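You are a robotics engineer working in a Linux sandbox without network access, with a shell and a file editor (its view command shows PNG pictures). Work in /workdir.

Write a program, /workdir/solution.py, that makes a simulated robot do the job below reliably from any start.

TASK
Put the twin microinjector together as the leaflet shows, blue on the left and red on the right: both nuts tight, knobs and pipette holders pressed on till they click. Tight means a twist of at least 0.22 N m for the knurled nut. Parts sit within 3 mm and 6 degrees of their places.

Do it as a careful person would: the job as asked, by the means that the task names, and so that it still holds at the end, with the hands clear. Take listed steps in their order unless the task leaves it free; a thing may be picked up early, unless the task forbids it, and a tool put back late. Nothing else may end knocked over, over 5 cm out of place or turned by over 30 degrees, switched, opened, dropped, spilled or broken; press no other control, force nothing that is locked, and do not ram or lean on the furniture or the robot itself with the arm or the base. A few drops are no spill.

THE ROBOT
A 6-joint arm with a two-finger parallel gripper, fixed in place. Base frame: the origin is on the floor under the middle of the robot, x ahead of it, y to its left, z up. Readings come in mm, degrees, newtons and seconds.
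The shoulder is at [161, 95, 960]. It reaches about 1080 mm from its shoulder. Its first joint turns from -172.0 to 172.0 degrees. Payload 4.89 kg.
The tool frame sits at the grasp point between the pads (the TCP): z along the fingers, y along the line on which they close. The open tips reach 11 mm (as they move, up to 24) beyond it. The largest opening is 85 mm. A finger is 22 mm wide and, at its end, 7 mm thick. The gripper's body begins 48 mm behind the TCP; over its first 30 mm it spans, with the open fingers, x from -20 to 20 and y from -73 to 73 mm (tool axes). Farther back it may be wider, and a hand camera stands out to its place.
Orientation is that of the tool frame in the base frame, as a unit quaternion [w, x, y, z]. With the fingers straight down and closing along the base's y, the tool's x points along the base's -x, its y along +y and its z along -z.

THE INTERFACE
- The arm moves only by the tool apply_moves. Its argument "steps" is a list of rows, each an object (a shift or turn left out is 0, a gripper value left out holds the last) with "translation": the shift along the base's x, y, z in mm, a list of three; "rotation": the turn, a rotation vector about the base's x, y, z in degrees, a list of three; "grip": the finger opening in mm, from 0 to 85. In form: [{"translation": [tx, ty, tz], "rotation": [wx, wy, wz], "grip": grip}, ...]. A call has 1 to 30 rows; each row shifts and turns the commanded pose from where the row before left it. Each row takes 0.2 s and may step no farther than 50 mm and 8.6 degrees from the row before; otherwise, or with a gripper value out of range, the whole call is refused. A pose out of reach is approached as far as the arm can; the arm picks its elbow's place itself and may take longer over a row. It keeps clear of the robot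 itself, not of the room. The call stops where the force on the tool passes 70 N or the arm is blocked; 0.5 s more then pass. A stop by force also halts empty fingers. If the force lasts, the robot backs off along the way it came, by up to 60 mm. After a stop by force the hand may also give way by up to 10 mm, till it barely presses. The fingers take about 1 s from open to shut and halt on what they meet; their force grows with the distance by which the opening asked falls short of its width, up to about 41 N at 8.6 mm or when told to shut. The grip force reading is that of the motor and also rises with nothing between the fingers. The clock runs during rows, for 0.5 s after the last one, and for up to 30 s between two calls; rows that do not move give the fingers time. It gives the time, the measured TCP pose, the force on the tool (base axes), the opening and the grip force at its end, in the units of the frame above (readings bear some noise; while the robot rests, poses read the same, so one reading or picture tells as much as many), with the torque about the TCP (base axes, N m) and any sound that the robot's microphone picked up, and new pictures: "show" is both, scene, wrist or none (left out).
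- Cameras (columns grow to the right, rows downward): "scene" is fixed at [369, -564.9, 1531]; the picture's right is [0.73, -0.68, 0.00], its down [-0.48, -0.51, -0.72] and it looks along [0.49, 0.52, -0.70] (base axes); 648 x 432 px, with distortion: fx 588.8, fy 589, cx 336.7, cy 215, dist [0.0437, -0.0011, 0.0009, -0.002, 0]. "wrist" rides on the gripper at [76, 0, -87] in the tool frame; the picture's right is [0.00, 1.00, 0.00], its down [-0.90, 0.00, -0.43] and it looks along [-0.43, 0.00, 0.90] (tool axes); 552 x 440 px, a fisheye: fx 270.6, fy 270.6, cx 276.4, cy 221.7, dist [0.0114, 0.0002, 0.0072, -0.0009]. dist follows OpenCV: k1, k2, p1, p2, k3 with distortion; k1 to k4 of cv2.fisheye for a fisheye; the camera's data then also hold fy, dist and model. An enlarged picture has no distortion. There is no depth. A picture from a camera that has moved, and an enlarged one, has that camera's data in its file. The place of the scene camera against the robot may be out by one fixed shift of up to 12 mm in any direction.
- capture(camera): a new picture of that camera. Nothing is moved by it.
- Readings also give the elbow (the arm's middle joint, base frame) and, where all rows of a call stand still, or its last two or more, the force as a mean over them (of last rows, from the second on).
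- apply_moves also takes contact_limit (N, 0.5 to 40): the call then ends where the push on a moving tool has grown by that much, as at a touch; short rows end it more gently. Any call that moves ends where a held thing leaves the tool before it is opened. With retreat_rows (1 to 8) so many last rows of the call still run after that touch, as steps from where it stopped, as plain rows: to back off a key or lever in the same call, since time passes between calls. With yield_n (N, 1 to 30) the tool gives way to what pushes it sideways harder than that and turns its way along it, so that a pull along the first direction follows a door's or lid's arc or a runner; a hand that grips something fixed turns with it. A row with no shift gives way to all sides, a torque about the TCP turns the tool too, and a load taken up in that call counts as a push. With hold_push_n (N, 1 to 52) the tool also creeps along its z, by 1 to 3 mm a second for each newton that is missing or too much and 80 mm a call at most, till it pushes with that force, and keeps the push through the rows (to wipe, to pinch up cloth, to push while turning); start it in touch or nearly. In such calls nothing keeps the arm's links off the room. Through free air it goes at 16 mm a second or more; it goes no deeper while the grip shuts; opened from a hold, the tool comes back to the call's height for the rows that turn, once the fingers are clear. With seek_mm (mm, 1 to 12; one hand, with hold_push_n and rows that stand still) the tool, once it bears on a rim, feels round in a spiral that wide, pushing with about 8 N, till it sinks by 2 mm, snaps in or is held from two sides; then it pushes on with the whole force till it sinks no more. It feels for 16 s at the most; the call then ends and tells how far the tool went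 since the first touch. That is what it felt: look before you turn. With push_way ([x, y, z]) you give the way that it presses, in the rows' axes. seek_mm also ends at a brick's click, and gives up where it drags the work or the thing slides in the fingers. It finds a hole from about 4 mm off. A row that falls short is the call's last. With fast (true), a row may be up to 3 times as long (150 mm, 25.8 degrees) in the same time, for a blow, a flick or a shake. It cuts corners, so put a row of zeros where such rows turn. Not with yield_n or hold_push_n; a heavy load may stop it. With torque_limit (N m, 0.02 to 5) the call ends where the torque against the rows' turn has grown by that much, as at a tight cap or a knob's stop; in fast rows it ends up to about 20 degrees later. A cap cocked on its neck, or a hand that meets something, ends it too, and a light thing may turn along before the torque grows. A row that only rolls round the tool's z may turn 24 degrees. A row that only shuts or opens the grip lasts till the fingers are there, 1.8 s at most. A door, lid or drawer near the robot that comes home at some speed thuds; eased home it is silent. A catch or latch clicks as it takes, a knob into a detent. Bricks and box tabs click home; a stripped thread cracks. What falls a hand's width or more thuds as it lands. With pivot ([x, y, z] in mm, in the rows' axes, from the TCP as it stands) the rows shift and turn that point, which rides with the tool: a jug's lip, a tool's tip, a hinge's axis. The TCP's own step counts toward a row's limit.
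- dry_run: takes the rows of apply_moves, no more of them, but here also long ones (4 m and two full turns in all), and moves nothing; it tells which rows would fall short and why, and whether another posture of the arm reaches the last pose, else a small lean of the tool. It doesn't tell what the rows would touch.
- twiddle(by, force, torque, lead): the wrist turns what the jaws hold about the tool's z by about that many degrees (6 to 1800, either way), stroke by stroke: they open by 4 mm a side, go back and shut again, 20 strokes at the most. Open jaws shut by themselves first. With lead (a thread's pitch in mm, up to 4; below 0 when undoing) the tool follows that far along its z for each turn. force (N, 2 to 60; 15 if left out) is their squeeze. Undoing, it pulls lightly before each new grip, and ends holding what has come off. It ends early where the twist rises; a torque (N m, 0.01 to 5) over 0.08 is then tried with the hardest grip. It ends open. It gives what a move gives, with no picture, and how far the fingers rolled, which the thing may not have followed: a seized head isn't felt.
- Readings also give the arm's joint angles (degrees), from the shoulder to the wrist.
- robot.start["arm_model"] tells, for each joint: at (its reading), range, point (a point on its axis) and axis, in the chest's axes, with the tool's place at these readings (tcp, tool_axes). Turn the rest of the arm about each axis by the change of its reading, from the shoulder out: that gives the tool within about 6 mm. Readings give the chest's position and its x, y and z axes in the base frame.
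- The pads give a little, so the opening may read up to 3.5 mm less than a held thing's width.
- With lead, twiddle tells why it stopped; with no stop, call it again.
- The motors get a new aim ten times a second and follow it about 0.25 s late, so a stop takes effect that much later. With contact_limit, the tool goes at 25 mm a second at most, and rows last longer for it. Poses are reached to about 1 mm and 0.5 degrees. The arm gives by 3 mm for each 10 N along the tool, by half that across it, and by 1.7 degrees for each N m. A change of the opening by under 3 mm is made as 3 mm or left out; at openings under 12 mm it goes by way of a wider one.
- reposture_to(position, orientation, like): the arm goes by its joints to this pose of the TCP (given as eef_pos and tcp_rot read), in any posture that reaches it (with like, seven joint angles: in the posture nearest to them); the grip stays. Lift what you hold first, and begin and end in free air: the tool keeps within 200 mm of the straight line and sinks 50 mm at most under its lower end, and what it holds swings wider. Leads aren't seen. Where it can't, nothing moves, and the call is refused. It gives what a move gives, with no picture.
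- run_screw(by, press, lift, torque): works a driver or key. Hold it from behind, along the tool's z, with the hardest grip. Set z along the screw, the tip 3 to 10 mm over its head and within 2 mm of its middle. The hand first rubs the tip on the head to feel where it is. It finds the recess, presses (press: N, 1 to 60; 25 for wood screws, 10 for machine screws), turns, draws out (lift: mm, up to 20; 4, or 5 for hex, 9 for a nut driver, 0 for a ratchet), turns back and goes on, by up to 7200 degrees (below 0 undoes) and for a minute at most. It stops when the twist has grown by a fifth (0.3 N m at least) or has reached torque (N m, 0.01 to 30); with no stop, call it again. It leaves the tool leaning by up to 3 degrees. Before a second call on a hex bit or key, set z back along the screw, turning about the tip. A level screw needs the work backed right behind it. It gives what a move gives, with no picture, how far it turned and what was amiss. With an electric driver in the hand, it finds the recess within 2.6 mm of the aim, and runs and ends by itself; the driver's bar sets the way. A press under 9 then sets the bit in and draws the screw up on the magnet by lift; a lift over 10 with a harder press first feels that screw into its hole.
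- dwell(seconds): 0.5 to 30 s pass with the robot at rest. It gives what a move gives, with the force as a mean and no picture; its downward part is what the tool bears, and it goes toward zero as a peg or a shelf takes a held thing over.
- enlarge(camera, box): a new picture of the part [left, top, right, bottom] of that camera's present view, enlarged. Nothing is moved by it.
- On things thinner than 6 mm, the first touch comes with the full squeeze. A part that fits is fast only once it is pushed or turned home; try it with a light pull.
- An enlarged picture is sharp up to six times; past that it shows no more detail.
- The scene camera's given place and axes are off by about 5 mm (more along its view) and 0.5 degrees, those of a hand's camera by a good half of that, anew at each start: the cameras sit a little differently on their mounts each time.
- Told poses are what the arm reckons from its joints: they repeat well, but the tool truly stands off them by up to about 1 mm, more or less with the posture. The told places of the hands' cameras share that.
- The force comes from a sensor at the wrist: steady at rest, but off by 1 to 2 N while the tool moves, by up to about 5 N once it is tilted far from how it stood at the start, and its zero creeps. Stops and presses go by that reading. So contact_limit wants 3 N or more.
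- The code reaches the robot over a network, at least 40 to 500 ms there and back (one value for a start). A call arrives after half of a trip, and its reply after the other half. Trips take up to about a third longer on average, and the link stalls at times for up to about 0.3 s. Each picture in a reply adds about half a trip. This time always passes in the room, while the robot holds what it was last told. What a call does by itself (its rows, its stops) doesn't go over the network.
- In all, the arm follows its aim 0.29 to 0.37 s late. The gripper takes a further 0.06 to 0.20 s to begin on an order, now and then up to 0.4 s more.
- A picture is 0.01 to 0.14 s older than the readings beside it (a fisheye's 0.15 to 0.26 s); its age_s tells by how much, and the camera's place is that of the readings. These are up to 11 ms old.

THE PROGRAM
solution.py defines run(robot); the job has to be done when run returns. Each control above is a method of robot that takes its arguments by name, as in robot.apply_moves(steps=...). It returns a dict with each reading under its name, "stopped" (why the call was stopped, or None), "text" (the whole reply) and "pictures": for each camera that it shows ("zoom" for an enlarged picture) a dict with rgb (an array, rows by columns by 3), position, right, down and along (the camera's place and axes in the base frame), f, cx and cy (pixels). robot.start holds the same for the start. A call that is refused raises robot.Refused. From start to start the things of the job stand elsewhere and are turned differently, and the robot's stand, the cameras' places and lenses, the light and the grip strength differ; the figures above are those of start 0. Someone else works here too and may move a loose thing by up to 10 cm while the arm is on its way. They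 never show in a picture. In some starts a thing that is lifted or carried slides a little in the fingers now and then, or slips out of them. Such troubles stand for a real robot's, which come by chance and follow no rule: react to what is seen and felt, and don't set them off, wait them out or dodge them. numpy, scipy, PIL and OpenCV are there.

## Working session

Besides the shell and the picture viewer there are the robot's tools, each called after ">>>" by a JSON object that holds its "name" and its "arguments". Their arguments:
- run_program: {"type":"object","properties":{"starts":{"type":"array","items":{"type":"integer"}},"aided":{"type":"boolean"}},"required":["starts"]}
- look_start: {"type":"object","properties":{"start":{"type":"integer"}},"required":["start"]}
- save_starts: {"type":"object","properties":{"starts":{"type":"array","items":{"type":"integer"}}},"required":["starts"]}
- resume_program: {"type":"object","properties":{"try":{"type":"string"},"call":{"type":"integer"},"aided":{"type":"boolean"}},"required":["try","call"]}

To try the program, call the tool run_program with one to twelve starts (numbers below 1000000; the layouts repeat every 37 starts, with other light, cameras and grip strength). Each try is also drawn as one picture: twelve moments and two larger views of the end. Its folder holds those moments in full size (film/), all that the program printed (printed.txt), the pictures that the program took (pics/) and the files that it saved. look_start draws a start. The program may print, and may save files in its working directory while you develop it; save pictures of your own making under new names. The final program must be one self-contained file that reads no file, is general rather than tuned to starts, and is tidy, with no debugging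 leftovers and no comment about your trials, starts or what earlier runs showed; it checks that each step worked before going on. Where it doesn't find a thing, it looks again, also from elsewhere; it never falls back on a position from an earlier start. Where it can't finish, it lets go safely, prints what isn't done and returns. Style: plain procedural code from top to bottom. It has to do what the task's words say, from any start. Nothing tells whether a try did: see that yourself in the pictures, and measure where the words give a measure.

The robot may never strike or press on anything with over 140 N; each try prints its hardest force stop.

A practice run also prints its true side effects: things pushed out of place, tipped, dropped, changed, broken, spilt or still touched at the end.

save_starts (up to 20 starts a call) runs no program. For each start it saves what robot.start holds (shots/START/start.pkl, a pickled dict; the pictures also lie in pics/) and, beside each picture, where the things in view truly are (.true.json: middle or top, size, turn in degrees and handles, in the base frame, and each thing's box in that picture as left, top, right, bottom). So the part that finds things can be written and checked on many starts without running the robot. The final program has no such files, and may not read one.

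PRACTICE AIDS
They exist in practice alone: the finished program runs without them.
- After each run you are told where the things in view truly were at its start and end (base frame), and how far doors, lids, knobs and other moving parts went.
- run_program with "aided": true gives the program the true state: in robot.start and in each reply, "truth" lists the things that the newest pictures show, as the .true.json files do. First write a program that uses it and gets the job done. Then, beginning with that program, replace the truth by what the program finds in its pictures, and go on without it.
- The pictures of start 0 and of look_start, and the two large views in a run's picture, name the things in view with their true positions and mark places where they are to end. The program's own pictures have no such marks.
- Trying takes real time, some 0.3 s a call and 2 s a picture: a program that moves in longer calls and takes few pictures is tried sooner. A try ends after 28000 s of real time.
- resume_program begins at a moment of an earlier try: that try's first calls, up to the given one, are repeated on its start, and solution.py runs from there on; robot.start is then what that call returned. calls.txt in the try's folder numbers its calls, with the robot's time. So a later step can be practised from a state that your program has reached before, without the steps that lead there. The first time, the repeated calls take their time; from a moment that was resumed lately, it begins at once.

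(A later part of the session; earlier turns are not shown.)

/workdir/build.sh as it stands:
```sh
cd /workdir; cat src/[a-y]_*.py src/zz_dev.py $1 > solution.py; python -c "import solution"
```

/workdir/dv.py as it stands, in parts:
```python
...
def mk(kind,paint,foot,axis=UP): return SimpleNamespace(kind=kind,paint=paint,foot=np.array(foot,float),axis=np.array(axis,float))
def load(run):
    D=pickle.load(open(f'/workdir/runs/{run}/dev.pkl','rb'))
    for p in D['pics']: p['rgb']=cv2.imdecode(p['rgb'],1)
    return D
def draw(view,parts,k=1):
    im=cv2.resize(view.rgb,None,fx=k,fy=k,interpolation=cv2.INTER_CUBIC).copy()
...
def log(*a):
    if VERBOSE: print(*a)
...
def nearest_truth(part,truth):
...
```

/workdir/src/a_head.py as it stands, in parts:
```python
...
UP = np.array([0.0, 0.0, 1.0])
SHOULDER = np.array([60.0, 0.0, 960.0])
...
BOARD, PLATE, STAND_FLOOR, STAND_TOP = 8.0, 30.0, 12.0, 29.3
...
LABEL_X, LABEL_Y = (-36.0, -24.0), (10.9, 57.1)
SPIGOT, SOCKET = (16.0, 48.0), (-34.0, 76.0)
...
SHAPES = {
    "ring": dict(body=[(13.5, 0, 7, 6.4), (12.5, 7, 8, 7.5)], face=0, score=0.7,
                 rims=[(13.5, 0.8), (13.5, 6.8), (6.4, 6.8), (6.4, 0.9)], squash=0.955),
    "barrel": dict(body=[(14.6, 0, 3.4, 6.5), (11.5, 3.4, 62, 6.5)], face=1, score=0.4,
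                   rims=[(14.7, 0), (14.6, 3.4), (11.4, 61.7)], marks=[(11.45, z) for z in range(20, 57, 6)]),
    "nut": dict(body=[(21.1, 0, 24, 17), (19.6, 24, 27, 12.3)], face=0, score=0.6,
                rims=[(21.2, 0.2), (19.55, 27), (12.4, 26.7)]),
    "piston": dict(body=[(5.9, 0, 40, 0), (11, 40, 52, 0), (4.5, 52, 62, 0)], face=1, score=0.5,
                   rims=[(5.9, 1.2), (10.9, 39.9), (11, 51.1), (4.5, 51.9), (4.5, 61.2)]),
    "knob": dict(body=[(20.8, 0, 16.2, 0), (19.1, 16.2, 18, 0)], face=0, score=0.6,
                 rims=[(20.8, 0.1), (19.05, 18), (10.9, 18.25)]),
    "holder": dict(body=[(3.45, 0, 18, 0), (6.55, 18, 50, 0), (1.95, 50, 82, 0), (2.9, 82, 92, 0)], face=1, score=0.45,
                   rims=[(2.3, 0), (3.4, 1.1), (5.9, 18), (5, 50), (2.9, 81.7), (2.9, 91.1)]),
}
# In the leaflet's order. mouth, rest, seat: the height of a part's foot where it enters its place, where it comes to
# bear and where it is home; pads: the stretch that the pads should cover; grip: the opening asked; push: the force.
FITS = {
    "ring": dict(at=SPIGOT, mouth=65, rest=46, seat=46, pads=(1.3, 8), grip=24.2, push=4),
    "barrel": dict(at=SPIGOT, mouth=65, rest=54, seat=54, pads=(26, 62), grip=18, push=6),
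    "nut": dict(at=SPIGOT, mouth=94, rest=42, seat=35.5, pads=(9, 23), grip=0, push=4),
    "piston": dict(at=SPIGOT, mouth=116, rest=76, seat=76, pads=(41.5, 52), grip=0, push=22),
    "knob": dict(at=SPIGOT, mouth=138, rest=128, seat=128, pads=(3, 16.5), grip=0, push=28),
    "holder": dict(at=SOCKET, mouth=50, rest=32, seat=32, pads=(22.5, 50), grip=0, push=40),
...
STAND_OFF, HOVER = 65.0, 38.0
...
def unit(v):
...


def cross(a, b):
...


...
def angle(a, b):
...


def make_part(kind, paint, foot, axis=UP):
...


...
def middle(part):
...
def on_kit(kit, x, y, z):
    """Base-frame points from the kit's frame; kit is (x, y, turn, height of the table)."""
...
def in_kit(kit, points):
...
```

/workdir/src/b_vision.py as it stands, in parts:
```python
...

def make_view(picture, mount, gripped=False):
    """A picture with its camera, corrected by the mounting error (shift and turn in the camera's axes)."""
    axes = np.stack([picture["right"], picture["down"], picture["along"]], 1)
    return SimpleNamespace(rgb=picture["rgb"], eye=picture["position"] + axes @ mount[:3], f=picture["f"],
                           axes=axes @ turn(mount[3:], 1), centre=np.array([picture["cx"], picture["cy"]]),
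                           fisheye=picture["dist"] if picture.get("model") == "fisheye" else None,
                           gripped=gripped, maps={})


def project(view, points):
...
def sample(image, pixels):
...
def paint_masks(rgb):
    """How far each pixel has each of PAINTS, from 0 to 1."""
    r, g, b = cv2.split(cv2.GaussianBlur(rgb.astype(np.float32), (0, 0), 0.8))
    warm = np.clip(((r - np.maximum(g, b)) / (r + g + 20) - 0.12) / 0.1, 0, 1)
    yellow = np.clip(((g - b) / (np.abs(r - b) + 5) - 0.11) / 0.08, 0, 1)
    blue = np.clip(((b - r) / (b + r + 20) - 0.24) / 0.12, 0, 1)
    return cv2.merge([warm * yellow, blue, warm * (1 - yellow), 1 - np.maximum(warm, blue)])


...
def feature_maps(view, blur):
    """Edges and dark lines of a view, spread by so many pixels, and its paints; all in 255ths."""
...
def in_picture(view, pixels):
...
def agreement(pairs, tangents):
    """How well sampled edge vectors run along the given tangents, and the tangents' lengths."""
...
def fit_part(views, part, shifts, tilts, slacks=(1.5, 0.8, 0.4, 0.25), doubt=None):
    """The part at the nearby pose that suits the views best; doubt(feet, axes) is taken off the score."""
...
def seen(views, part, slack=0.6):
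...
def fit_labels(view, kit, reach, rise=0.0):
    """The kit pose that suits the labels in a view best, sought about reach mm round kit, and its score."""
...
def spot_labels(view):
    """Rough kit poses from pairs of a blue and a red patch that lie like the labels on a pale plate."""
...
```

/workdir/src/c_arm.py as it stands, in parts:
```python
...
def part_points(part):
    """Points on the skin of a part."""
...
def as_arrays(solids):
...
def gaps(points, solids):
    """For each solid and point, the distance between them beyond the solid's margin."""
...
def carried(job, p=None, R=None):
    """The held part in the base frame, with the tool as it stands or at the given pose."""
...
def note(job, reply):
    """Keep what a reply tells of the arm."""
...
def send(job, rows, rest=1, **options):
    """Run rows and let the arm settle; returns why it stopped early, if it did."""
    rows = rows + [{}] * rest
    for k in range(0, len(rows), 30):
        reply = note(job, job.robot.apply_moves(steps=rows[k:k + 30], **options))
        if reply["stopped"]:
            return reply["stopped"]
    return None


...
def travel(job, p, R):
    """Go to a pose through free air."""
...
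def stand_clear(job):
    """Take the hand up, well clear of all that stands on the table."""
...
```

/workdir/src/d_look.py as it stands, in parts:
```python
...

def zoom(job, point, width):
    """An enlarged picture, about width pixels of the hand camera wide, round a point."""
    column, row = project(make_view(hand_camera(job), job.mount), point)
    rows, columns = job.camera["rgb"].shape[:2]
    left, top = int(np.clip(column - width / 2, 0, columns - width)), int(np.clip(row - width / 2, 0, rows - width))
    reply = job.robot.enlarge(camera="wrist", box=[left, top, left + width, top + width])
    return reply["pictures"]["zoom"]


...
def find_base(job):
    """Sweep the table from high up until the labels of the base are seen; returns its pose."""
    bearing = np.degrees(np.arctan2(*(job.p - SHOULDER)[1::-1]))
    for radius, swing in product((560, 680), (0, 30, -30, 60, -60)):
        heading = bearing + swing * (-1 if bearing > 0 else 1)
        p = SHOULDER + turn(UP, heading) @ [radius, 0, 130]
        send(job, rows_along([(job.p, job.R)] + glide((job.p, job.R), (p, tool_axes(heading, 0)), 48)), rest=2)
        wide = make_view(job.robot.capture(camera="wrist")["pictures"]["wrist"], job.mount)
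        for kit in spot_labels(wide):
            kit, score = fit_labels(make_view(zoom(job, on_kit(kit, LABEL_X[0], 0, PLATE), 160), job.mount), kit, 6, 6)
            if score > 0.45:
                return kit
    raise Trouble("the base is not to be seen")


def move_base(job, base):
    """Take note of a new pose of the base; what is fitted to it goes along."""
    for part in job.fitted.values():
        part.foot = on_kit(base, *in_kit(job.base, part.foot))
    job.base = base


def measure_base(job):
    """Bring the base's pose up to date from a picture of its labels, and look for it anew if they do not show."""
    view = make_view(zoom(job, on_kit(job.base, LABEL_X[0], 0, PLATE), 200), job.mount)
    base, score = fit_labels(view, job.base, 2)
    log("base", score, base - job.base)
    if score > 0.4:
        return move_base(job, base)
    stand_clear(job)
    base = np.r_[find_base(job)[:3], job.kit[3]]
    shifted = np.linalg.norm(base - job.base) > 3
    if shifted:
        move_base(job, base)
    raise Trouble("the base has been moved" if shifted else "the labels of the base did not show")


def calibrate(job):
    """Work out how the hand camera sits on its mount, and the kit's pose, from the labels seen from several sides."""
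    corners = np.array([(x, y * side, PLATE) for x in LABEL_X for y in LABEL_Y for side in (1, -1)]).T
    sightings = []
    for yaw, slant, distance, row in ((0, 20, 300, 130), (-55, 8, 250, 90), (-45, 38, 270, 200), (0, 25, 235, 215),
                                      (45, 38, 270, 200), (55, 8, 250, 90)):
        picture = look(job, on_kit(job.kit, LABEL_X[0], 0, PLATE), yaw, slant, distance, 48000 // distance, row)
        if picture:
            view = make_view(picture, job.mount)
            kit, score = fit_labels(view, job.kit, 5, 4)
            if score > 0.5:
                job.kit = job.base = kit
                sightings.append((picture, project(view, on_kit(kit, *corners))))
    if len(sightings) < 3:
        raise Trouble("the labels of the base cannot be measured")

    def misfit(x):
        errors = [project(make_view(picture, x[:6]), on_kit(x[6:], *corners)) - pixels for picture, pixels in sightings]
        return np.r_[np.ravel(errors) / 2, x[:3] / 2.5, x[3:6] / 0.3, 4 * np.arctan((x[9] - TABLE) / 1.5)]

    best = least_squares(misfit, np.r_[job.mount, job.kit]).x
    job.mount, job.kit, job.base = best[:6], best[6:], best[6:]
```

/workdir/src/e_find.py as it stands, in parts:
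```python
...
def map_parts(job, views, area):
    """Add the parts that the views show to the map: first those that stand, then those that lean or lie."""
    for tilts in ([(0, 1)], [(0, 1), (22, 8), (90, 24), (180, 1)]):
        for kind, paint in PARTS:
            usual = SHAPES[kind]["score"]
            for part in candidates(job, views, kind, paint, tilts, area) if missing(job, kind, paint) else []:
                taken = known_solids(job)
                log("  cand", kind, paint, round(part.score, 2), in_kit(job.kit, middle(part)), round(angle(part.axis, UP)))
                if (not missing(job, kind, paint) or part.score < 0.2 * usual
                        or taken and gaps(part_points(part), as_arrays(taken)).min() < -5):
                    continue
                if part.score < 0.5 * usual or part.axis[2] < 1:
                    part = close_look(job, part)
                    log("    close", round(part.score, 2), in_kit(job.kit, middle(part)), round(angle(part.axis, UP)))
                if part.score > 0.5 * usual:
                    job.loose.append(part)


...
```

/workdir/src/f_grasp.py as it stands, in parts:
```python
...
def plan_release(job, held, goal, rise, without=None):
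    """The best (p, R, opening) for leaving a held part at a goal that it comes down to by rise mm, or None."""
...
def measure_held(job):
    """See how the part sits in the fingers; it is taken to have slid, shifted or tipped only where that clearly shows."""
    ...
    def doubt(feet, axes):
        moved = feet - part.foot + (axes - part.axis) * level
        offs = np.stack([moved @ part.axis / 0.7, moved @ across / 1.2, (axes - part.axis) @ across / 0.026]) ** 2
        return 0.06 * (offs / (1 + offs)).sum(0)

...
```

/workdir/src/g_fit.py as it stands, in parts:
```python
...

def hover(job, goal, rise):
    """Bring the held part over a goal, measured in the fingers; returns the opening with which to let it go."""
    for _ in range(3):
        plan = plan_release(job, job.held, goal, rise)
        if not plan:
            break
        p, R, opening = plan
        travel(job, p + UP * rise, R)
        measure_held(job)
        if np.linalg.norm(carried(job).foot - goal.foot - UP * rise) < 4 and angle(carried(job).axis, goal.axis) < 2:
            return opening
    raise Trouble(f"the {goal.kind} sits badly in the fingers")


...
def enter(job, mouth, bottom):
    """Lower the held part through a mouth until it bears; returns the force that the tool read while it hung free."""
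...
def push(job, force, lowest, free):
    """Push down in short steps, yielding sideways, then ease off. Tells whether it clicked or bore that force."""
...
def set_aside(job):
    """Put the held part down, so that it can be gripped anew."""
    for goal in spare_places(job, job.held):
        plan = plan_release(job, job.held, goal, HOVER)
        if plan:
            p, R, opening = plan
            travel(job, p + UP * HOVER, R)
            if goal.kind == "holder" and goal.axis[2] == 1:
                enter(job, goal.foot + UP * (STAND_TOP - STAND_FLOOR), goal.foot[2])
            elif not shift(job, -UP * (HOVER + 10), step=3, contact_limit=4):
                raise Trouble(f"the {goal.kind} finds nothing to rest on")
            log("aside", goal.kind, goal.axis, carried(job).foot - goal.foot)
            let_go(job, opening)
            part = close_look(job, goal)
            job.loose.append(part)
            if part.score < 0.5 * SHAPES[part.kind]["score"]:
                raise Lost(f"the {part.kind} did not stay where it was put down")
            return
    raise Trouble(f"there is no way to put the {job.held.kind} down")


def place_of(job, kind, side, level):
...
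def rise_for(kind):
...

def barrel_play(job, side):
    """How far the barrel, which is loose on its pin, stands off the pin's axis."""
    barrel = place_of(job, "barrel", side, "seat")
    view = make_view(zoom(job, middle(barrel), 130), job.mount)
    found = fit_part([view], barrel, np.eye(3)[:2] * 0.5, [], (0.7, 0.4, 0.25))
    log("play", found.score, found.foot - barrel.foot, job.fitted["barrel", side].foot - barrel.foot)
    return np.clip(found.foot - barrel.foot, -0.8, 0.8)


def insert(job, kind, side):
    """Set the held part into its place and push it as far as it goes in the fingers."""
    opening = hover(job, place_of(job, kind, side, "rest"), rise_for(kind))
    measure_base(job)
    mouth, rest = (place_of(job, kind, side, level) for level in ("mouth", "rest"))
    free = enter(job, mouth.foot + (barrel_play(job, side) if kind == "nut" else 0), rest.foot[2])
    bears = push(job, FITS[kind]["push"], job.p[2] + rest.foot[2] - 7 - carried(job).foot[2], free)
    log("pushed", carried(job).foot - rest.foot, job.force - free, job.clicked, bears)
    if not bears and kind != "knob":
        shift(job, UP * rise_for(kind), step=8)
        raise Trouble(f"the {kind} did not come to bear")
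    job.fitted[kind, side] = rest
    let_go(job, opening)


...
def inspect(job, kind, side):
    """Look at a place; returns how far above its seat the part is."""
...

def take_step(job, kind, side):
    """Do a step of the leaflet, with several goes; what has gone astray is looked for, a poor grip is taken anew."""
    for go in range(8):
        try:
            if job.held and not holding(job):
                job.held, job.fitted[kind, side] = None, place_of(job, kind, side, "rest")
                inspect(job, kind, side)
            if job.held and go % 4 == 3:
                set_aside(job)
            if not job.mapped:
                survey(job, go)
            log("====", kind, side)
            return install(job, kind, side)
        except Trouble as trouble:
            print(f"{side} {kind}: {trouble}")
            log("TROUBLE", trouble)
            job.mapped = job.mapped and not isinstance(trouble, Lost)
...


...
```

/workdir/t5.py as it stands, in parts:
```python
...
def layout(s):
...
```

```bash
cd /workdir && python - <<'E'
s=open('src/e_find.py').read()
s=s.replace("or taken and gaps(part_points(part), as_arrays(taken)).min() < -5):","or taken and gaps(np.vstack([part_points(part), middle(part)]), as_arrays(taken)).min() < -5):")
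open('src/e_find.py','w').write(s)

s=open('src/b_vision.py').read()
s=s.replace('''def make_view(''','''def white_balance(rgb):
    """Gains that make the bright, pale parts of a picture grey."""
    pixels = cv2.blur(rgb, (5, 5)).reshape(-1, 3).astype(np.float32)
    pixels = pixels[(pixels.max(1) < 248) & (np.ptp(pixels, axis=1) < 0.3 * pixels.max(1))]
    white = np.median(pixels[pixels.sum(1) >= np.percentile(pixels.sum(1), 75)], 0)
    return white.mean() / white


def make_view(''')
s=s.replace("blue = np.clip(((b - r) / (b + r + 20) - 0.24) / 0.12, 0, 1)","blue = np.clip(((b - r) / (b + r + 20) - 0.14) / 0.1, 0, 1)")
open('src/b_vision.py','w').write(s)

s=open('src/d_look.py').read()
s=s.replace('''def zoom(job''','''def balanced(job, picture):
    return dict(picture, rgb=np.uint8(np.minimum(picture["rgb"] * job.gains, 255)))


def zoom(job''')
s=s.replace('''    return reply["pictures"]["zoom"]''','''    return balanced(job, reply["pictures"]["zoom"])''')
s=s.replace('''    bearing = np.degrees(np.arctan2(*(job.p - SHOULDER)[1::-1]))
    for radius, swing in product((560, 680), (0, 30, -30, 60, -60)):
        heading = bearing + swing * (-1 if bearing > 0 else 1)
''','''    for radius, heading in product((600, 500, 700), (-20, 5, -45, -70, 30, 55)):
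''')
s=s.replace('''        wide = make_view(job.robot.capture(camera="wrist")["pictures"]["wrist"], job.mount)
        for kit in spot_labels(wide):''','''        picture = job.robot.capture(camera="wrist")["pictures"]["wrist"]
        job.gains = white_balance(picture["rgb"])
        for kit in spot_labels(make_view(balanced(job, picture), job.mount)):''')
a=s.index('def move_base');b=s.index('def calibrate')
s=s[:a]+s[b:]+'''

def move_base(job, base):
    """Take note of a new pose of the base; what is fitted to it goes along."""
    for part in job.fitted.values():
        part.foot = on_kit(base, *in_kit(job.base, part.foot))
    job.base = base


def measure_base(job):
    """Bring the base's pose up to date from a picture of its labels; tells whether they showed."""
    view = make_view(zoom(job, on_kit(job.base, LABEL_X[0], 0, PLATE), 200), job.mount)
    base, score = fit_labels(view, job.base, 2)
    log("base", score, base - job.base)
    if score > 0.4:
        move_base(job, base)
    return score > 0.4


def base_has_moved(job):
    """Look for the base afresh, from high up."""
    stand_clear(job)
    base = np.r_[find_base(job)[:3], job.kit[3]]
    corners = np.array(list(product(LABEL_X, (-LABEL_Y[1], LABEL_Y[1]), [0]))).T
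    moved = np.linalg.norm(on_kit(base, *corners) - on_kit(job.base, *corners), axis=1).max() > 2.5
    log("refound", base - job.base)
    if moved:
        move_base(job, base)
    return moved
'''
open('src/d_look.py','w').write(s)

s=open('src/g_fit.py').read()
s=s.replace('''    measure_base(job)
    del job.fitted''','''    if base_has_moved(job):
        return inspect(job, kind, side)
    del job.fitted''')
a=s.index('def barrel_play');b=s.index('    bears = push(job, FITS')
s=s[:a]+'''def play_of(job, kind, side):
    """How far a fitted part, which has some play in its seat, stands off the seat's axis."""
    part = place_of(job, kind, side, "seat")
    found = fit_part([make_view(zoom(job, middle(part), 130), job.mount)], part, np.eye(3)[:2] * 0.6, [], (0.7, 0.4, 0.25))
    log("play", kind, found.score, found.foot - part.foot, job.fitted[kind, side].foot - part.foot)
    return np.clip(found.foot - part.foot, -1.2, 1.2) * (found.score > 0.3 * SHAPES[kind]["score"])


def insert(job, kind, side):
    """Set the held part into its place and push it as far as it goes in the fingers."""
    opening = hover(job, place_of(job, kind, side, "rest"), rise_for(kind))
    if not measure_base(job):
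        base_has_moved(job)
        opening = hover(job, place_of(job, kind, side, "rest"), rise_for(kind))
        measure_base(job)
    mouth, rest = (place_of(job, kind, side, level) for level in ("mouth", "rest"))
    play = play_of(job, FITS[kind]["on"], side) if "on" in FITS[kind] else 0
    free = enter(job, mouth.foot + play, rest.foot[2])
'''+s[b:]
open('src/g_fit.py','w').write(s)

s=open('src/a_head.py').read()
s=s.replace('"nut": dict(at=SPIGOT, mouth=94, rest=42, seat=35.5','"nut": dict(at=SPIGOT, on="barrel", mouth=94, rest=42, seat=35.8')
s=s.replace('"piston": dict(at=SPIGOT, mouth','"piston": dict(at=SPIGOT, on="barrel", mouth').replace('"knob": dict(at=SPIGOT, mouth','"knob": dict(at=SPIGOT, on="piston", mouth')
s=s.replace('''# In the leaflet's order. mouth, rest, seat: the height of a part's foot where it enters its place, where it comes to
# bear and where it is home; pads: the stretch that the pads should cover; grip: the opening asked; push: the force.''','''# In the leaflet's order. on: the part that takes it; mouth, rest, seat: the height of its foot where it enters, comes
# to bear and is home; pads: the stretch that the pads should cover; grip: the opening asked; push: the force.''')
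open('src/a_head.py','w').write(s)
s=open('dv.py').read()
s=s.replace("    return D\n","    g=white_balance(D['pics'][0]['rgb'])\n    for p in D['pics']: p['rgb']=np.uint8(np.minimum(p['rgb']*g,255))\n    return D\n",1)
open('dv.py','w').write(s)
E
cat > t10.py <<'E'
from dv import *
from t5 import layout
def col(v,kit,x,y,z):
    p=project(v,on_kit(kit,*np.meshgrid(x,y),z));return np.median(sample(v.rgb,p).reshape(-1,3),0) if in_picture(v,p).all() else np.zeros(3)
ims=[]
for s in list(range(24))+list(range(37,57)):
    S=pickle.load(open(f'shots/{s}/start.pkl','rb'));kit,_=layout(s%37)
    P=S['pictures']['wrist'];g=white_balance(P['rgb']);im=P['rgb'].astype(float)
    v=make_view(dict(P,rgb=np.uint8(np.minimum(P['rgb']*g,255))),np.zeros(6))
    f=lambda c:round(float((c[2]-c[0])/(c[2]+c[0]+20)),2)
    B,D_=col(v,kit,[-31,-29],[25,35,45],30),col(v,kit,[-60,-20,20],[-130,-160,-190,-220],8)
    br=np.percentile(im.mean(2),85);m=im.mean(2)>br*.93;noise=np.median(np.abs(im[...,1]-cv2.blur(im[...,1],(3,3)))[m])
    K=spot_labels(v)
    print(s,g,round(br),'noise',round(noise,1),'blue',f(B),'board',f(D_),round(D_[0]/br,2),'found',[(k-kit)[:3].round().tolist() for k in K], np.array(S['eef_pos']).round())
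E
python t10.py | grep -v lying
```

```text
0 [1.04 0.99 0.97] 200 noise 0.7 blue 0.03 board 0.06 0.67 found [] [ 427. -196.  993.]
1 [1.   0.98 1.02] 210 noise 0.3 blue 0.35 board 0.06 0.67 found [[1.0, 1.0, 1.0]] [ 570.  187. 1074.]
2 [1.01 0.98 1.01] 179 noise 0.7 blue 0.32 board 0.0 0.0 found [] [ 529.  346. 1044.]
3 [0.95 0.99 1.07] 170 noise 1.2 blue 0.4 board 0.06 0.62 found [] [424. 395. 991.]
4 [0.96 0.99 1.06] 164 noise 0.4 blue 0.4 board 0.08 0.62 found [[1.0, 1.0, -0.0]] [ 548. -142. 1089.]
5 [0.95 0.99 1.06] 217 noise 0.9 blue 0.29 board 0.06 0.71 found [] [ 336. -374. 1045.]
6 [0.96 1.01 1.03] 246 noise 0.8 blue 0.26 board 0.06 0.74 found [[1.0, -2.0, 0.0]] [ 615. -109. 1030.]
7 [0.99 0.99 1.03] 187 noise 0.6 blue 0.0 board 0.01 0.05 found [] [ 303.  310. 1003.]
8 [1.13 0.98 0.92] 218 noise 0.7 blue 0.39 board 0.08 0.66 found [] [ 433.  192. 1015.]
9 [1.05 0.98 0.98] 155 noise 0.6 blue 0.38 board 0.08 0.64 found [] [ 124. -633. 1043.]
10 [1.05 0.98 0.98] 175 noise 0.7 blue 0.43 board 0.08 0.59 found [[1.0, -2.0, 0.0]] [ 518. -152. 1038.]
11 [0.97 0.99 1.04] 182 noise 0.7 blue 0.18 board 0.08 0.59 found [] [ 490.  286. 1094.]
12 [0.94 1.   1.07] 189 noise 0.8 blue 0.42 board 0.07 0.62 found [[1.0, -3.0, -1.0]] [ 558.   43. 1026.]
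13 [0.99 0.98 1.03] 228 noise 0.7 blue 0.3 board 0.06 0.67 found [[-0.0, -1.0, 1.0]] [ 561.    1. 1092.]
14 [0.99 1.   1.01] 177 noise 0.4 blue 0.1 board 0.07 0.67 found [[-5.0, 4.0, -0.0]] [ 497. -116. 1091.]
15 [1.   1.   0.99] 167 noise 0.6 blue 0.33 board 0.07 0.68 found [[-2.0, -3.0, -1.0]] [ 560.   17. 1074.]
16 [0.98 1.   1.03] 211 noise 0.4 blue 0.35 board 0.06 0.66 found [[-0.0, -5.0, 0.0]] [ 621.    7. 1000.]
17 [0.97 0.99 1.03] 217 noise 0.8 blue 0.24 board 0.07 0.63 found [[4.0, 0.0, -1.0]] [ 449.  -78. 1040.]
18 [0.98 0.99 1.02] 213 noise 0.6 blue 0.32 board 0.06 0.68 found [[-2.0, -1.0, 1.0]] [ 614.   38. 1047.]
19 [1.   0.99 1.01] 182 noise 0.7 blue 0.34 board 0.07 0.66 found [[-2.0, -3.0, 0.0]] [ 450.  -80. 1014.]
20 [1.01 0.99 1.01] 197 noise 0.7 blue 0.01 board 0.07 0.69 found [] [ 406. -289. 1071.]
21 [0.99 0.99 1.02] 185 noise 1.2 blue 0.07 board 0.09 0.6 found [] [537. 156. 991.]
22 [0.98 0.99 1.03] 195 noise 0.6 blue 0.2 board -0.02 0.17 found [[5.0, -4.0, 0.0]] [ 494. -389.  995.]
23 [0.96 0.99 1.05] 210 noise 0.6 blue 0.4 board 0.06 0.64 found [[0.0, -3.0, 1.0]] [ 487.  -96. 1047.]
37 [1.02 1.   0.98] 206 noise 0.6 blue 0.35 board 0.07 0.68 found [[-1.0, -3.0, 0.0]] [ 551.  -94. 1023.]
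38 [0.97 0.99 1.05] 181 noise 0.8 blue 0.36 board 0.06 0.65 found [[-2.0, 3.0, -0.0]] [ 564.   62. 1059.]
39 [0.96 0.98 1.07] 190 noise 1.0 blue 0.36 board 0.05 0.65 found [[1.0, -0.0, -0.0]] [ 442. -203. 1088.]
40 [0.97 1.   1.03] 149 noise 0.4 blue 0.43 board 0.08 0.58 found [[-2.0, -1.0, -1.0]] [ 603.  181. 1007.]
41 [1.01 0.99 1.  ] 172 noise 0.3 blue 0.08 board 0.07 0.6 found [] [ 525. -234. 1003.]
42 [0.97 1.   1.03] 196 noise 0.8 blue 0.33 board 0.08 0.63 found [[-1.0, 4.0, -0.0]] [ 613.   88. 1062.]
43 [0.98 0.98 1.04] 177 noise 0.6 blue 0.41 board 0.06 0.69 found [] [ 487. -360. 1038.]
44 [0.96 0.99 1.06] 200 noise 0.4 blue 0.19 board 0.06 0.67 found [] [ 380.  205. 1049.]
45 [0.98 0.99 1.03] 188 noise 0.9 blue 0.11 board 0.07 0.63 found [] [ 431.  342. 1054.]
46 [0.97 0.99 1.05] 150 noise 1.3 blue 0.13 board 0.07 0.66 found [] [  76. -425. 1061.]
47 [0.98 0.99 1.03] 180 noise 0.3 blue 0.42 board 0.08 0.59 found [[-1.0, 5.0, 0.0]] [ 591.  258. 1049.]
48 [1.11 0.99 0.92] 184 noise 0.6 blue 0.35 board 0.08 0.61 found [[1.0, -5.0, -1.0]] [ 479.  324. 1059.]
49 [1.02 0.99 0.99] 166 noise 0.3 blue 0.34 board 0.07 0.67 found [[1.0, -7.0, 0.0]] [ 629.  103. 1056.]
50 [1.03 0.99 0.98] 195 noise 1.2 blue 0.39 board 0.07 0.63 found [[-3.0, 3.0, 0.0]] [ 559. -229. 1009.]
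51 [0.99 0.98 1.04] 189 noise 0.4 blue 0.4 board 0.07 0.6 found [[1.0, -3.0, -0.0]] [ 371. -407. 1066.]
52 [0.99 0.98 1.03] 191 noise 0.4 blue 0.26 board 0.07 0.66 found [[-4.0, -3.0, 0.0]] [ 530.  182. 1079.]
53 [0.99 0.98 1.03] 189 noise 1.0 blue 0.35 board 0.07 0.66 found [] [ 580.   29. 1006.]
54 [0.99 0.98 1.03] 159 noise 0.4 blue 0.0 board 0.08 0.59 found [] [ 358. -265. 1065.]
55 [0.97 0.98 1.06] 204 noise 0.4 blue 0.08 board 0.05 0.71 found [[-7.0, 1.0, -0.0]] [ 560.  -25. 1072.]
56 [0.98 0.99 1.03] 189 noise 0.8 blue 0.43 board 0.07 0.61 found [[-2.0, -7.0, -0.0]] [ 541.  199. 1018.]
```

```bash
cd /workdir && python - <<'E'
s=open('src/g_fit.py').read()
s=s.replace('''def hover(job, goal, rise):''','''def plan_descent(job, goal, rise):
    """The (p, R, opening) from which to lower the held part to a goal, or None; the fingers may stop it a little short."""
    for short in (0, 2.5, 7):
        plan = plan_release(job, job.held, make_part(goal.kind, goal.paint, goal.foot + UP * short, goal.axis), rise - short)
        if plan:
            return plan[0] + UP * (rise - short), *plan[1:]
    return None


def hover(job, goal, rise):''')
s=s.replace('''        plan = plan_release(job, job.held, goal, rise)
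        if not plan:
            break
        p, R, opening = plan
        travel(job, p + UP * rise, R)''','''        plan = plan_descent(job, goal, rise)
        if not plan:
            break
        p, R, opening = plan
        travel(job, p, R)''')
s=s.replace('''        plan = plan_release(job, job.held, goal, HOVER)
        if plan:
            p, R, opening = plan
            travel(job, p + UP * HOVER, R)''','''        plan = plan_descent(job, goal, HOVER)
        if plan:
            p, R, opening = plan
            travel(job, p, R)''')
open('src/g_fit.py','w').write(s)
E
cat > t9.py <<'E'
from dv import *
import dv
def log(*a): pass
dv.log=log;dv.truth_of=lambda p:'';dv.DEV=dict(held=[],pics=[]);dv.holding=lambda j:True
for run in sys.argv[1:]:
    D=load(run)
    for i,part,R in D['held']:
        v=make_view(D['pics'][i],D['mount'],True);x,y,z=R.T;p=np.array(D['pics'][i]['pose'][0])
        f=fit_part([v],part,[x*1.5,z*1.5,y*.4],[cross(y,part.axis)*2,y*.3],(1,0.5,0.3,0.2))
        job=SimpleNamespace(p=p,R=R,mount=D['mount'],held=mk(part.kind,part.paint,(part.foot-p)@R,part.axis@R));dv.zoom=lambda *a:D['pics'][i]
        try: measure_held(job)
        except Trouble: print('trouble')
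        g=carried(job);g.score=seen([v],g)
        t=nearest_truth(f,D['pics'][i]['truth'] or [])
        print(run[4:],i,part.kind,round(seen([v],part),2),*[(round(float(h.score),2),((h.foot-part.foot)@R).round(1).tolist(),round(float(np.degrees(cross(part.axis,h.axis)@y)),1)) for h in (f,g)],'err',t and (middle(g)-t['centre']).round(1), t and t['tilt'])
E
python t9.py 017_start9 017_start17 017_start1 | sort -k3,3 -s
```

```text
start9 47 barrel 0.43 (0.45, [-0.1, -0.0, 0.4], 0.2) (0.45, [0.0, -0.1, 0.1], 0.0) err [-0.3 -0.6 -0.4] 1
start9 52 barrel 0.2 (0.4, [-1.1, 0.0, 2.5], -0.8) (0.4, [-0.9, 0.1, 2.3], -0.7) err [ 0.3 -0.8  0.1] 1
start17 46 barrel 0.4 (0.43, [-0.4, -0.1, 0.8], -0.1) (0.42, [-0.1, -0.1, 0.2], -0.2) err [ 0.4 -1.   0.2] 0
start17 51 barrel 0.28 (0.43, [-0.8, 0.1, -0.0], -0.0) (0.43, [-0.8, 0.1, -0.0], -0.0) err [ 1.  -0.5 -0.1] 0
start1 85 barrel 0.35 (0.42, [-0.7, 0.4, 0.4], 0.1) (0.42, [-0.5, 0.4, 0.0], -0.1) err [-0.   0.9  0. ] 0
start1 90 barrel 0.31 (0.41, [-0.4, -0.2, -0.0], 0.2) (0.41, [-0.5, -0.2, -0.1], 0.1) err [ 0.3  0.4 -0.6] 0
start9 90 holder 0.42 (0.43, [-0.9, 0.3, 1.5], 0.9) (0.42, [-0.3, 0.3, 0.1], -0.1) err [-0.1 -0.2 -0.1] 0
start9 95 holder 0.44 (0.48, [-0.2, -0.2, 0.7], 0.7) (0.48, [0.0, -0.2, -0.0], 0.2) err [-0.2 -0.4 -0. ] 0
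start17 96 holder 0.36 (0.41, [-2.2, 0.5, 6.0], 3.3) (0.39, [0.5, 0.3, 0.1], 0.1) err [-0.1 -0.5  0.1] 0
start17 101 holder 0.4 (0.42, [0.1, -0.2, 0.2], 0.3) (0.42, [0.2, -0.2, 0.0], 0.2) err [-0.1 -0.8 -0.1] 0
start9 79 knob 0.26 (0.62, [-1.4, 0.0, 4.0], 0.5) (0.62, [-1.3, 0.0, 4.0], 0.4) err [ 1.6 -1.9 -1.8] 1
start9 80 knob 0.54 (0.61, [0.3, -0.5, 0.1], 0.1) (0.61, [0.3, -0.5, 0.1], 0.1) err [ 1.3 -1.4 -1.9] 1
start9 85 knob 0.55 (0.58, [-1.0, -0.0, 1.3], -0.5) (0.56, [-0.1, 0.0, 0.3], 0.2) err [ 0.2  0.3 -0.1] 0
start17 86 knob 0.44 (0.56, [-1.1, -0.2, 0.5], -0.5) (0.56, [-0.6, -0.3, 0.0], -0.1) err [ 1.  -0.9 -0.7] 0
start17 91 knob 0.49 (0.58, [0.3, 0.1, 0.4], -0.5) (0.58, [0.5, 0.1, 0.2], -0.2) err [ 0.4 -0.5 -0.8] 0
start9 57 nut 0.62 (0.63, [-0.1, -0.0, 0.2], 0.3) (0.62, [-0.0, -0.0, 0.0], 0.3) err [ 0.  -0.1  0.2] 0
start9 63 nut 0.57 (0.6, [-0.1, 0.0, 0.6], 0.1) (0.6, [0.1, 0.1, 0.2], 0.1) err [-0.6 -0.4 -0.2] 0
start17 56 nut 0.56 (0.59, [-0.3, -0.3, 0.1], 0.0) (0.6, [-0.2, -0.3, -0.0], 0.1) err [ 1.  -0.1 -0. ] 1
start17 62 nut 0.58 (0.59, [0.1, 0.1, 0.2], 0.4) (0.59, [0.1, 0.0, 0.1], 0.3) err [ 0.4 -0.3  0.1] 1
start1 95 nut 0.59 (0.62, [0.2, 0.5, 0.2], -0.1) (0.62, [0.2, 0.5, 0.1], -0.1) err [ 0.3 -0.   0.2] 1
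start1 101 nut 0.47 (0.6, [-0.7, -0.0, -0.1], 0.1) (0.6, [-0.7, -0.0, -0.1], 0.1) err [ 0.5  0.  -0.3] 0
start9 69 piston 0.47 (0.49, [-0.7, -0.1, 1.6], 0.0) (0.49, [-0.1, -0.1, 0.2], -0.2) err [ 0.  -0.7 -0.2] 0
start9 74 piston 0.4 (0.5, [-0.8, 0.1, 1.5], 0.2) (0.49, [-0.2, 0.2, 0.2], -0.1) err [ 0.3 -0.6 -0. ] 1
start17 76 piston 0.5 (0.52, [-0.5, 0.1, 0.8], 0.3) (0.51, [-0.2, 0.0, 0.1], 0.1) err [-0.1 -0.8 -0.7] 0
start17 81 piston 0.64 (0.68, [0.2, 0.4, 1.0], 0.8) (0.67, [0.3, 0.4, 0.3], 0.4) err [ 0.1 -0.7 -0.1] 0
start1 107 piston 0.45 (0.48, [-0.2, -0.6, 0.7], 0.3) (0.48, [0.1, -0.5, 0.0], 0.1) err [ 0.1  0.4 -0.1] 1
start9 37 ring 0.6 (0.6, [-0.8, -0.2, 1.3], 0.4) (0.61, [-0.1, -0.2, 0.2], 0.8) err [ 0.2 -0.4 -0.5] 1
start9 42 ring 0.43 (0.57, [-1.3, -0.4, 0.8], -0.4) (0.57, [-0.8, -0.3, 0.0], 0.2) err [ 0.2 -0.6 -0.3] 0
start17 36 ring 0.48 (0.55, [-0.0, 0.3, -0.4], 0.6) (0.54, [-0.3, 0.3, -0.1], 0.1) err [ 0.8 -0.6  0.4] 0
start17 41 ring 0.6 (0.65, [-0.6, 0.2, 0.7], -6.9) (0.62, [0.0, 0.2, 0.2], -0.2) err [-0.5  0.1 -0.1] 1
start1 75 ring 0.6 (0.61, [-1.7, 0.3, 2.2], -2.3) (0.6, [-0.0, 0.4, 0.1], -0.3) err [-0.6  0.7  0. ] 1
start1 80 ring 0.5 (0.61, [-1.5, 0.2, 1.1], -0.4) (0.62, [-0.6, 0.3, 0.0], 0.2) err [0.1 0.1 0.2] 0
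```

```bash
cd /workdir && cat > t11.py <<'E'
from dv import *
def arcs(v,part,r,z,sq,lim):
    to=v.eye-part.foot;ex=unit(to-part.axis*(to@part.axis));ey=cross(part.axis,ex);out=[]
    for a0,a1 in ((-40,40),(140,220),(50,130),(230,310)):
        a=np.radians(np.linspace(a0,a1,30))[:,None]
        P=part.foot+part.axis*z+r*(np.cos(a)*ex+sq*np.sin(a)*ey);T=-np.sin(a)*ex+sq*np.cos(a)*ey
        p=project(v,P);t=project(v,P+T*.1)-p
        out.append(agreement(sample(feature_maps(v,.7)[0],p[None])[...,:2]/255,t[None])[0].mean())
    return out
data={}
for run in ('014_start12','014_start1','017_start9','017_start17','017_start1'):
    D=load(run);last=-9
    for i,part,R in D['held']:
        first=i-last>3;last=i
        if not first or (run,i) in (('017_start9',52),('017_start9',79)) or angle(-R[:,2],part.axis)>10: continue
        v=make_view(D['pics'][i],D['mount'],True)
        f=fit_part([v],part,[R[:,0]*.7,R[:,1]*.4],[],(0.5,0.3,0.2));data.setdefault(part.kind,[]).append((v,f))
ds=np.arange(-1.5,1.51,.05)
for kind,L in data.items():
    print(kind,len(L))
    for r,z in SHAPES[kind]['rims']:
        S=np.array([[arcs(v,f,r+d,z,SHAPES[kind].get('squash',1),0) for d in ds] for v,f in L]).mean(0);S=np.c_[S[:,:2],S[:,2:].mean(1)]
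        print('  ',(r,z),*[name+' '+str([(round(float(ds[k]),2),round(float(s[k]),2)) for k in range(1,len(ds)-1) if s[k]>.2 and s[k]>=s[max(k-4,0):k+5].max()]) for name,s in zip(('near','far','side'),S.T)])
E
python t11.py
```

```text
ring 9
   (13.5, 0.8) near [(-0.15, 0.74)] far [(-0.6, 0.27)] side [(-0.1, 0.27)]
   (13.5, 6.8) near [(-0.05, 0.37)] far [(-0.2, 0.72)] side [(-1.1, 0.27), (-0.15, 0.39)]
   (6.4, 6.8) near [(0.15, 0.72)] far [(0.0, 0.57)] side [(0.0, 0.49)]
   (6.4, 0.9) near [] far [(0.05, 0.73)] side [(0.1, 0.24)]
barrel 8
   (14.7, 0) near [(-0.2, 0.46)] far [] side [(-0.25, 0.23)]
   (14.6, 3.4) near [(-0.85, 0.3), (0.0, 0.41), (1.3, 0.33)] far [] side [(-0.3, 0.26)]
   (11.4, 61.7) near [(0.4, 0.21)] far [(-0.4, 0.35)] side [(-0.3, 0.34)]
nut 9
   (21.2, 0.2) near [(-0.2, 0.24)] far [] side []
   (19.55, 27) near [(0.0, 0.59)] far [(-0.2, 0.59)] side [(-0.05, 0.58)]
   (12.4, 26.7) near [(-0.05, 0.53)] far [(-0.65, 0.41), (0.35, 0.64)] side [(-0.35, 0.25), (0.3, 0.59)]
piston 6
   (5.9, 1.2) near [(-0.1, 0.38)] far [] side []
   (10.9, 39.9) near [(-0.05, 0.74)] far [] side [(-0.1, 0.3)]
   (11, 51.1) near [(-1.45, 0.52), (-0.1, 0.42)] far [] side [(-0.85, 0.37)]
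   (4.5, 51.9) near [(0.0, 0.38)] far [] side [(-1.2, 0.25), (-0.1, 0.46)]
   (4.5, 61.2) near [] far [(-0.3, 0.48)] side [(-0.05, 0.3)]
knob 5
   (20.8, 0.1) near [(-0.4, 0.32)] far [] side []
   (19.05, 18) near [(-0.05, 0.49)] far [(-0.2, 0.58)] side [(-0.05, 0.55)]
   (10.9, 18.25) near [(0.1, 0.72)] far [(0.0, 0.75)] side [(0.05, 0.74)]
holder 5
   (2.3, 0) near [] far [] side [(0.8, 0.21)]
   (3.4, 1.1) near [(-0.05, 0.27)] far [] side [(0.05, 0.29)]
   (5.9, 18) near [(-0.05, 0.61)] far [] side [(0.1, 0.23)]
   (5, 50) near [(-0.1, 0.41)] far [] side [(0.0, 0.62)]
   (2.9, 81.7) near [] far [] side []
   (2.9, 91.1) near [] far [] side []
```

```bash
cd /workdir && python - <<'E'
s=open('src/a_head.py').read()
s=s.replace("rims=[(13.5, 0.8), (13.5, 6.8), (6.4, 6.8), (6.4, 0.9)]","rims=[(13.35, 0.8), (13.35, 6.8), (6.45, 6.8), (6.45, 0.9)]")
s=s.replace("rims=[(14.7, 0), (14.6, 3.4), (11.4, 61.7)]","rims=[(14.5, 0), (14.5, 3.4), (11.2, 61.7)]")
s=s.replace("rims=[(21.2, 0.2), (19.55, 27), (12.4, 26.7)]","rims=[(21.1, 0.2), (19.45, 27), (12.6, 26.9)]")
s=s.replace("rims=[(5.9, 1.2), (10.9, 39.9), (11, 51.1), (4.5, 51.9), (4.5, 61.2)]","rims=[(5.8, 1.2), (10.85, 39.9), (10.9, 51.1), (4.45, 51.9), (4.35, 61.2)]")
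s=s.replace("rims=[(20.8, 0.1), (19.05, 18), (10.9, 18.25)]","rims=[(20.5, 0.1), (18.92, 18), (10.92, 18.25)]")
s=s.replace("(5.9, 18), (5, 50)","(5.85, 18), (4.95, 50)")
s=s.replace("body=[(5.9, 0, 40, 0), (11, 40, 52, 0), (4.5, 52, 62, 0)]","body=[(5.85, 0, 40, 0), (11, 40, 52, 0), (4.4, 52, 62, 0)]")
s=s.replace("(1.95, 50, 82, 0)","(1.9, 50, 82, 0)")
open('src/a_head.py','w').write(s)
s=open('src/f_grasp.py').read()
s=s.replace("moved @ across / 1.2,","moved @ across / 1.0,")
open('src/f_grasp.py','w').write(s)
E
python t9.py 017_start9 017_start17 017_start1 | sort -k3,3 -s
```

```text
start9 47 barrel 0.43 (0.46, [0.1, -0.1, 0.2], 0.3) (0.45, [0.2, -0.1, 0.0], 0.2) err [-0.4 -0.5 -0.3] 1
start9 52 barrel 0.21 (0.41, [-0.8, 0.1, 2.3], -0.6) (0.41, [-0.6, 0.1, 2.1], -0.6) err [ 0.2 -0.7  0.2] 1
start17 46 barrel 0.41 (0.44, [-0.2, -0.1, 0.7], 0.1) (0.43, [0.1, -0.1, 0.2], -0.0) err [ 0.3 -0.9  0.2] 0
start17 51 barrel 0.29 (0.43, [-0.5, 0.1, -0.2], 0.1) (0.43, [-0.5, 0.1, -0.2], 0.1) err [ 0.8 -0.5  0.1] 0
start1 85 barrel 0.37 (0.43, [-0.5, 0.5, 0.3], 0.3) (0.43, [-0.4, 0.5, -0.0], 0.0) err [-0.1  0.9  0.1] 0
start1 90 barrel 0.33 (0.42, [-0.3, -0.3, -0.2], 0.3) (0.42, [-0.3, -0.3, -0.2], 0.3) err [ 0.2  0.4 -0.6] 0
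start9 90 holder 0.42 (0.43, [-0.5, 0.3, 0.6], 0.2) (0.43, [-0.3, 0.3, 0.0], -0.2) err [-0.2 -0.1 -0. ] 0
start9 95 holder 0.45 (0.48, [0.1, -0.1, -0.0], 0.3) (0.48, [0.1, -0.1, -0.0], 0.2) err [-0.2 -0.4  0. ] 0
start17 96 holder 0.36 (0.4, [-2.0, 0.5, 5.3], 2.4) (0.39, [0.5, 0.3, 0.1], 0.1) err [-0.1 -0.5  0.1] 0
start17 101 holder 0.41 (0.42, [0.6, -0.2, -0.6], -0.1) (0.42, [0.2, -0.2, 0.0], 0.1) err [-0.1 -0.8 -0.1] 0
start9 79 knob 0.25 (0.62, [-0.7, 0.0, 3.2], 0.6) (0.62, [-0.6, 0.0, 3.0], 0.6) err [ 0.9 -1.2 -1.1] 1
start9 80 knob 0.53 (0.61, [1.0, -0.5, -0.8], 0.3) (0.61, [0.5, -0.6, -0.2], -0.0) err [ 1.1 -1.3 -1.8] 1
start9 85 knob 0.58 (0.59, [-0.5, -0.0, 0.6], -0.3) (0.59, [0.0, 0.0, 0.1], 0.0) err [0.1 0.4 0.1] 0
start17 86 knob 0.47 (0.57, [-0.4, -0.2, -0.2], -0.3) (0.57, [-0.4, -0.2, -0.2], -0.2) err [ 0.8 -0.9 -0.5] 0
start17 91 knob 0.47 (0.58, [0.9, 0.1, -0.3], -0.2) (0.58, [0.7, 0.1, -0.0], -0.3) err [ 0.1 -0.5 -0.6] 0
start9 57 nut 0.62 (0.62, [-0.1, -0.2, 0.1], 0.2) (0.62, [-0.0, -0.0, 0.0], 0.2) err [-0.  -0.1  0.3] 0
start9 63 nut 0.55 (0.6, [0.1, 0.1, 0.4], 0.1) (0.6, [0.2, 0.1, 0.2], 0.1) err [-0.6 -0.3 -0.2] 0
start17 56 nut 0.57 (0.59, [-0.0, -0.2, -0.2], 0.1) (0.59, [-0.1, -0.2, -0.1], 0.0) err [ 0.9 -0.1  0.1] 1
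start17 62 nut 0.58 (0.59, [0.3, 0.1, -0.2], 0.3) (0.59, [0.2, 0.1, -0.0], 0.2) err [ 0.3 -0.3  0.2] 1
start1 95 nut 0.58 (0.62, [0.4, 0.5, -0.0], -0.0) (0.62, [0.3, 0.5, 0.1], -0.1) err [ 0.2 -0.   0.3] 1
start1 101 nut 0.48 (0.6, [-0.4, 0.0, -0.4], 0.2) (0.6, [-0.6, -0.0, -0.2], 0.1) err [ 0.4  0.  -0.2] 0
start9 69 piston 0.48 (0.5, [-0.2, -0.0, 0.6], -0.1) (0.5, [0.0, -0.0, 0.1], -0.2) err [-0.  -0.6 -0.2] 0
start9 74 piston 0.41 (0.5, [-0.3, 0.1, 0.7], 0.1) (0.49, [-0.1, 0.1, 0.1], -0.1) err [ 0.2 -0.5  0.1] 1
start17 76 piston 0.51 (0.52, [-0.1, 0.1, -0.0], 0.1) (0.52, [-0.1, 0.1, -0.1], 0.1) err [ 0.  -0.8 -0.6] 0
start17 81 piston 0.65 (0.67, [1.0, 0.3, -0.0], 0.8) (0.67, [0.5, 0.4, 0.2], 0.5) err [ 0.1 -0.7  0.1] 0
start1 107 piston 0.46 (0.48, [0.3, -0.5, -0.3], 0.0) (0.48, [0.1, -0.6, -0.0], 0.1) err [-0.   0.4 -0. ] 1
start9 37 ring 0.62 (0.62, [-0.1, -0.2, 0.3], 0.4) (0.62, [0.0, -0.1, 0.1], 0.4) err [ 0.2 -0.3 -0.3] 1
start9 42 ring 0.44 (0.58, [-0.5, -0.3, -0.3], -0.2) (0.58, [-0.6, -0.3, -0.2], -0.2) err [ 0.1 -0.4 -0.1] 0
start17 36 ring 0.49 (0.55, [0.6, 0.3, -1.2], 0.6) (0.55, [-0.2, 0.3, -0.2], -0.2) err [ 0.7 -0.6  0.5] 0
start17 41 ring 0.61 (0.64, [0.3, 0.2, -0.4], -6.8) (0.63, [0.2, 0.2, 0.0], -0.1) err [-0.5  0.1  0.1] 1
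start1 75 ring 0.62 (0.61, [-0.9, 0.4, 1.2], -2.1) (0.62, [0.1, 0.3, 0.0], -0.6) err [-0.7  0.7  0.1] 1
start1 80 ring 0.53 (0.63, [-0.6, 0.1, -0.0], -0.2) (0.63, [-0.5, 0.2, -0.1], 0.0) err [0.  0.1 0.3] 0
```

```bash
cd /workdir && python - <<'E'
s=open('src/c_arm.py').read()
s=s.replace('''        reply = note(job, job.robot.apply_moves(steps=rows[k:k + 30], **options))
        if reply["stopped"]:
            return reply["stopped"]
''','''        goal = job.p + sum(np.array(row.get("translation", 0)) for row in rows[k:k + 30])
        reply = note(job, job.robot.apply_moves(steps=rows[k:k + 30], **options))
        if reply["stopped"] or np.linalg.norm(job.p - goal) > 12:
            return reply["stopped"] or "the arm fell short"
''')
open('src/c_arm.py','w').write(s)
s=open('src/g_fit.py').read()
s=s.replace('''                job.held, job.fitted[kind, side] = None, place_of(job, kind, side, "rest")
                inspect(job, kind, side)
''','''                account_for_drop(job, kind, side)
''')
s=s.replace('''def take_step(''','''def account_for_drop(job, kind, side):
    """The part has left the fingers; if that was over its place, it may have dropped into it."""
    place, last = place_of(job, kind, side, "rest"), carried(job)
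    job.held = None
    if np.linalg.norm((last.foot - place.foot)[:2]) > 25:
        job.mapped = False
    else:
        job.fitted[kind, side] = place
        inspect(job, kind, side)


def take_step(''')
open('src/g_fit.py','w').write(s)
E
sh build.sh
```

```text
(no output)
```

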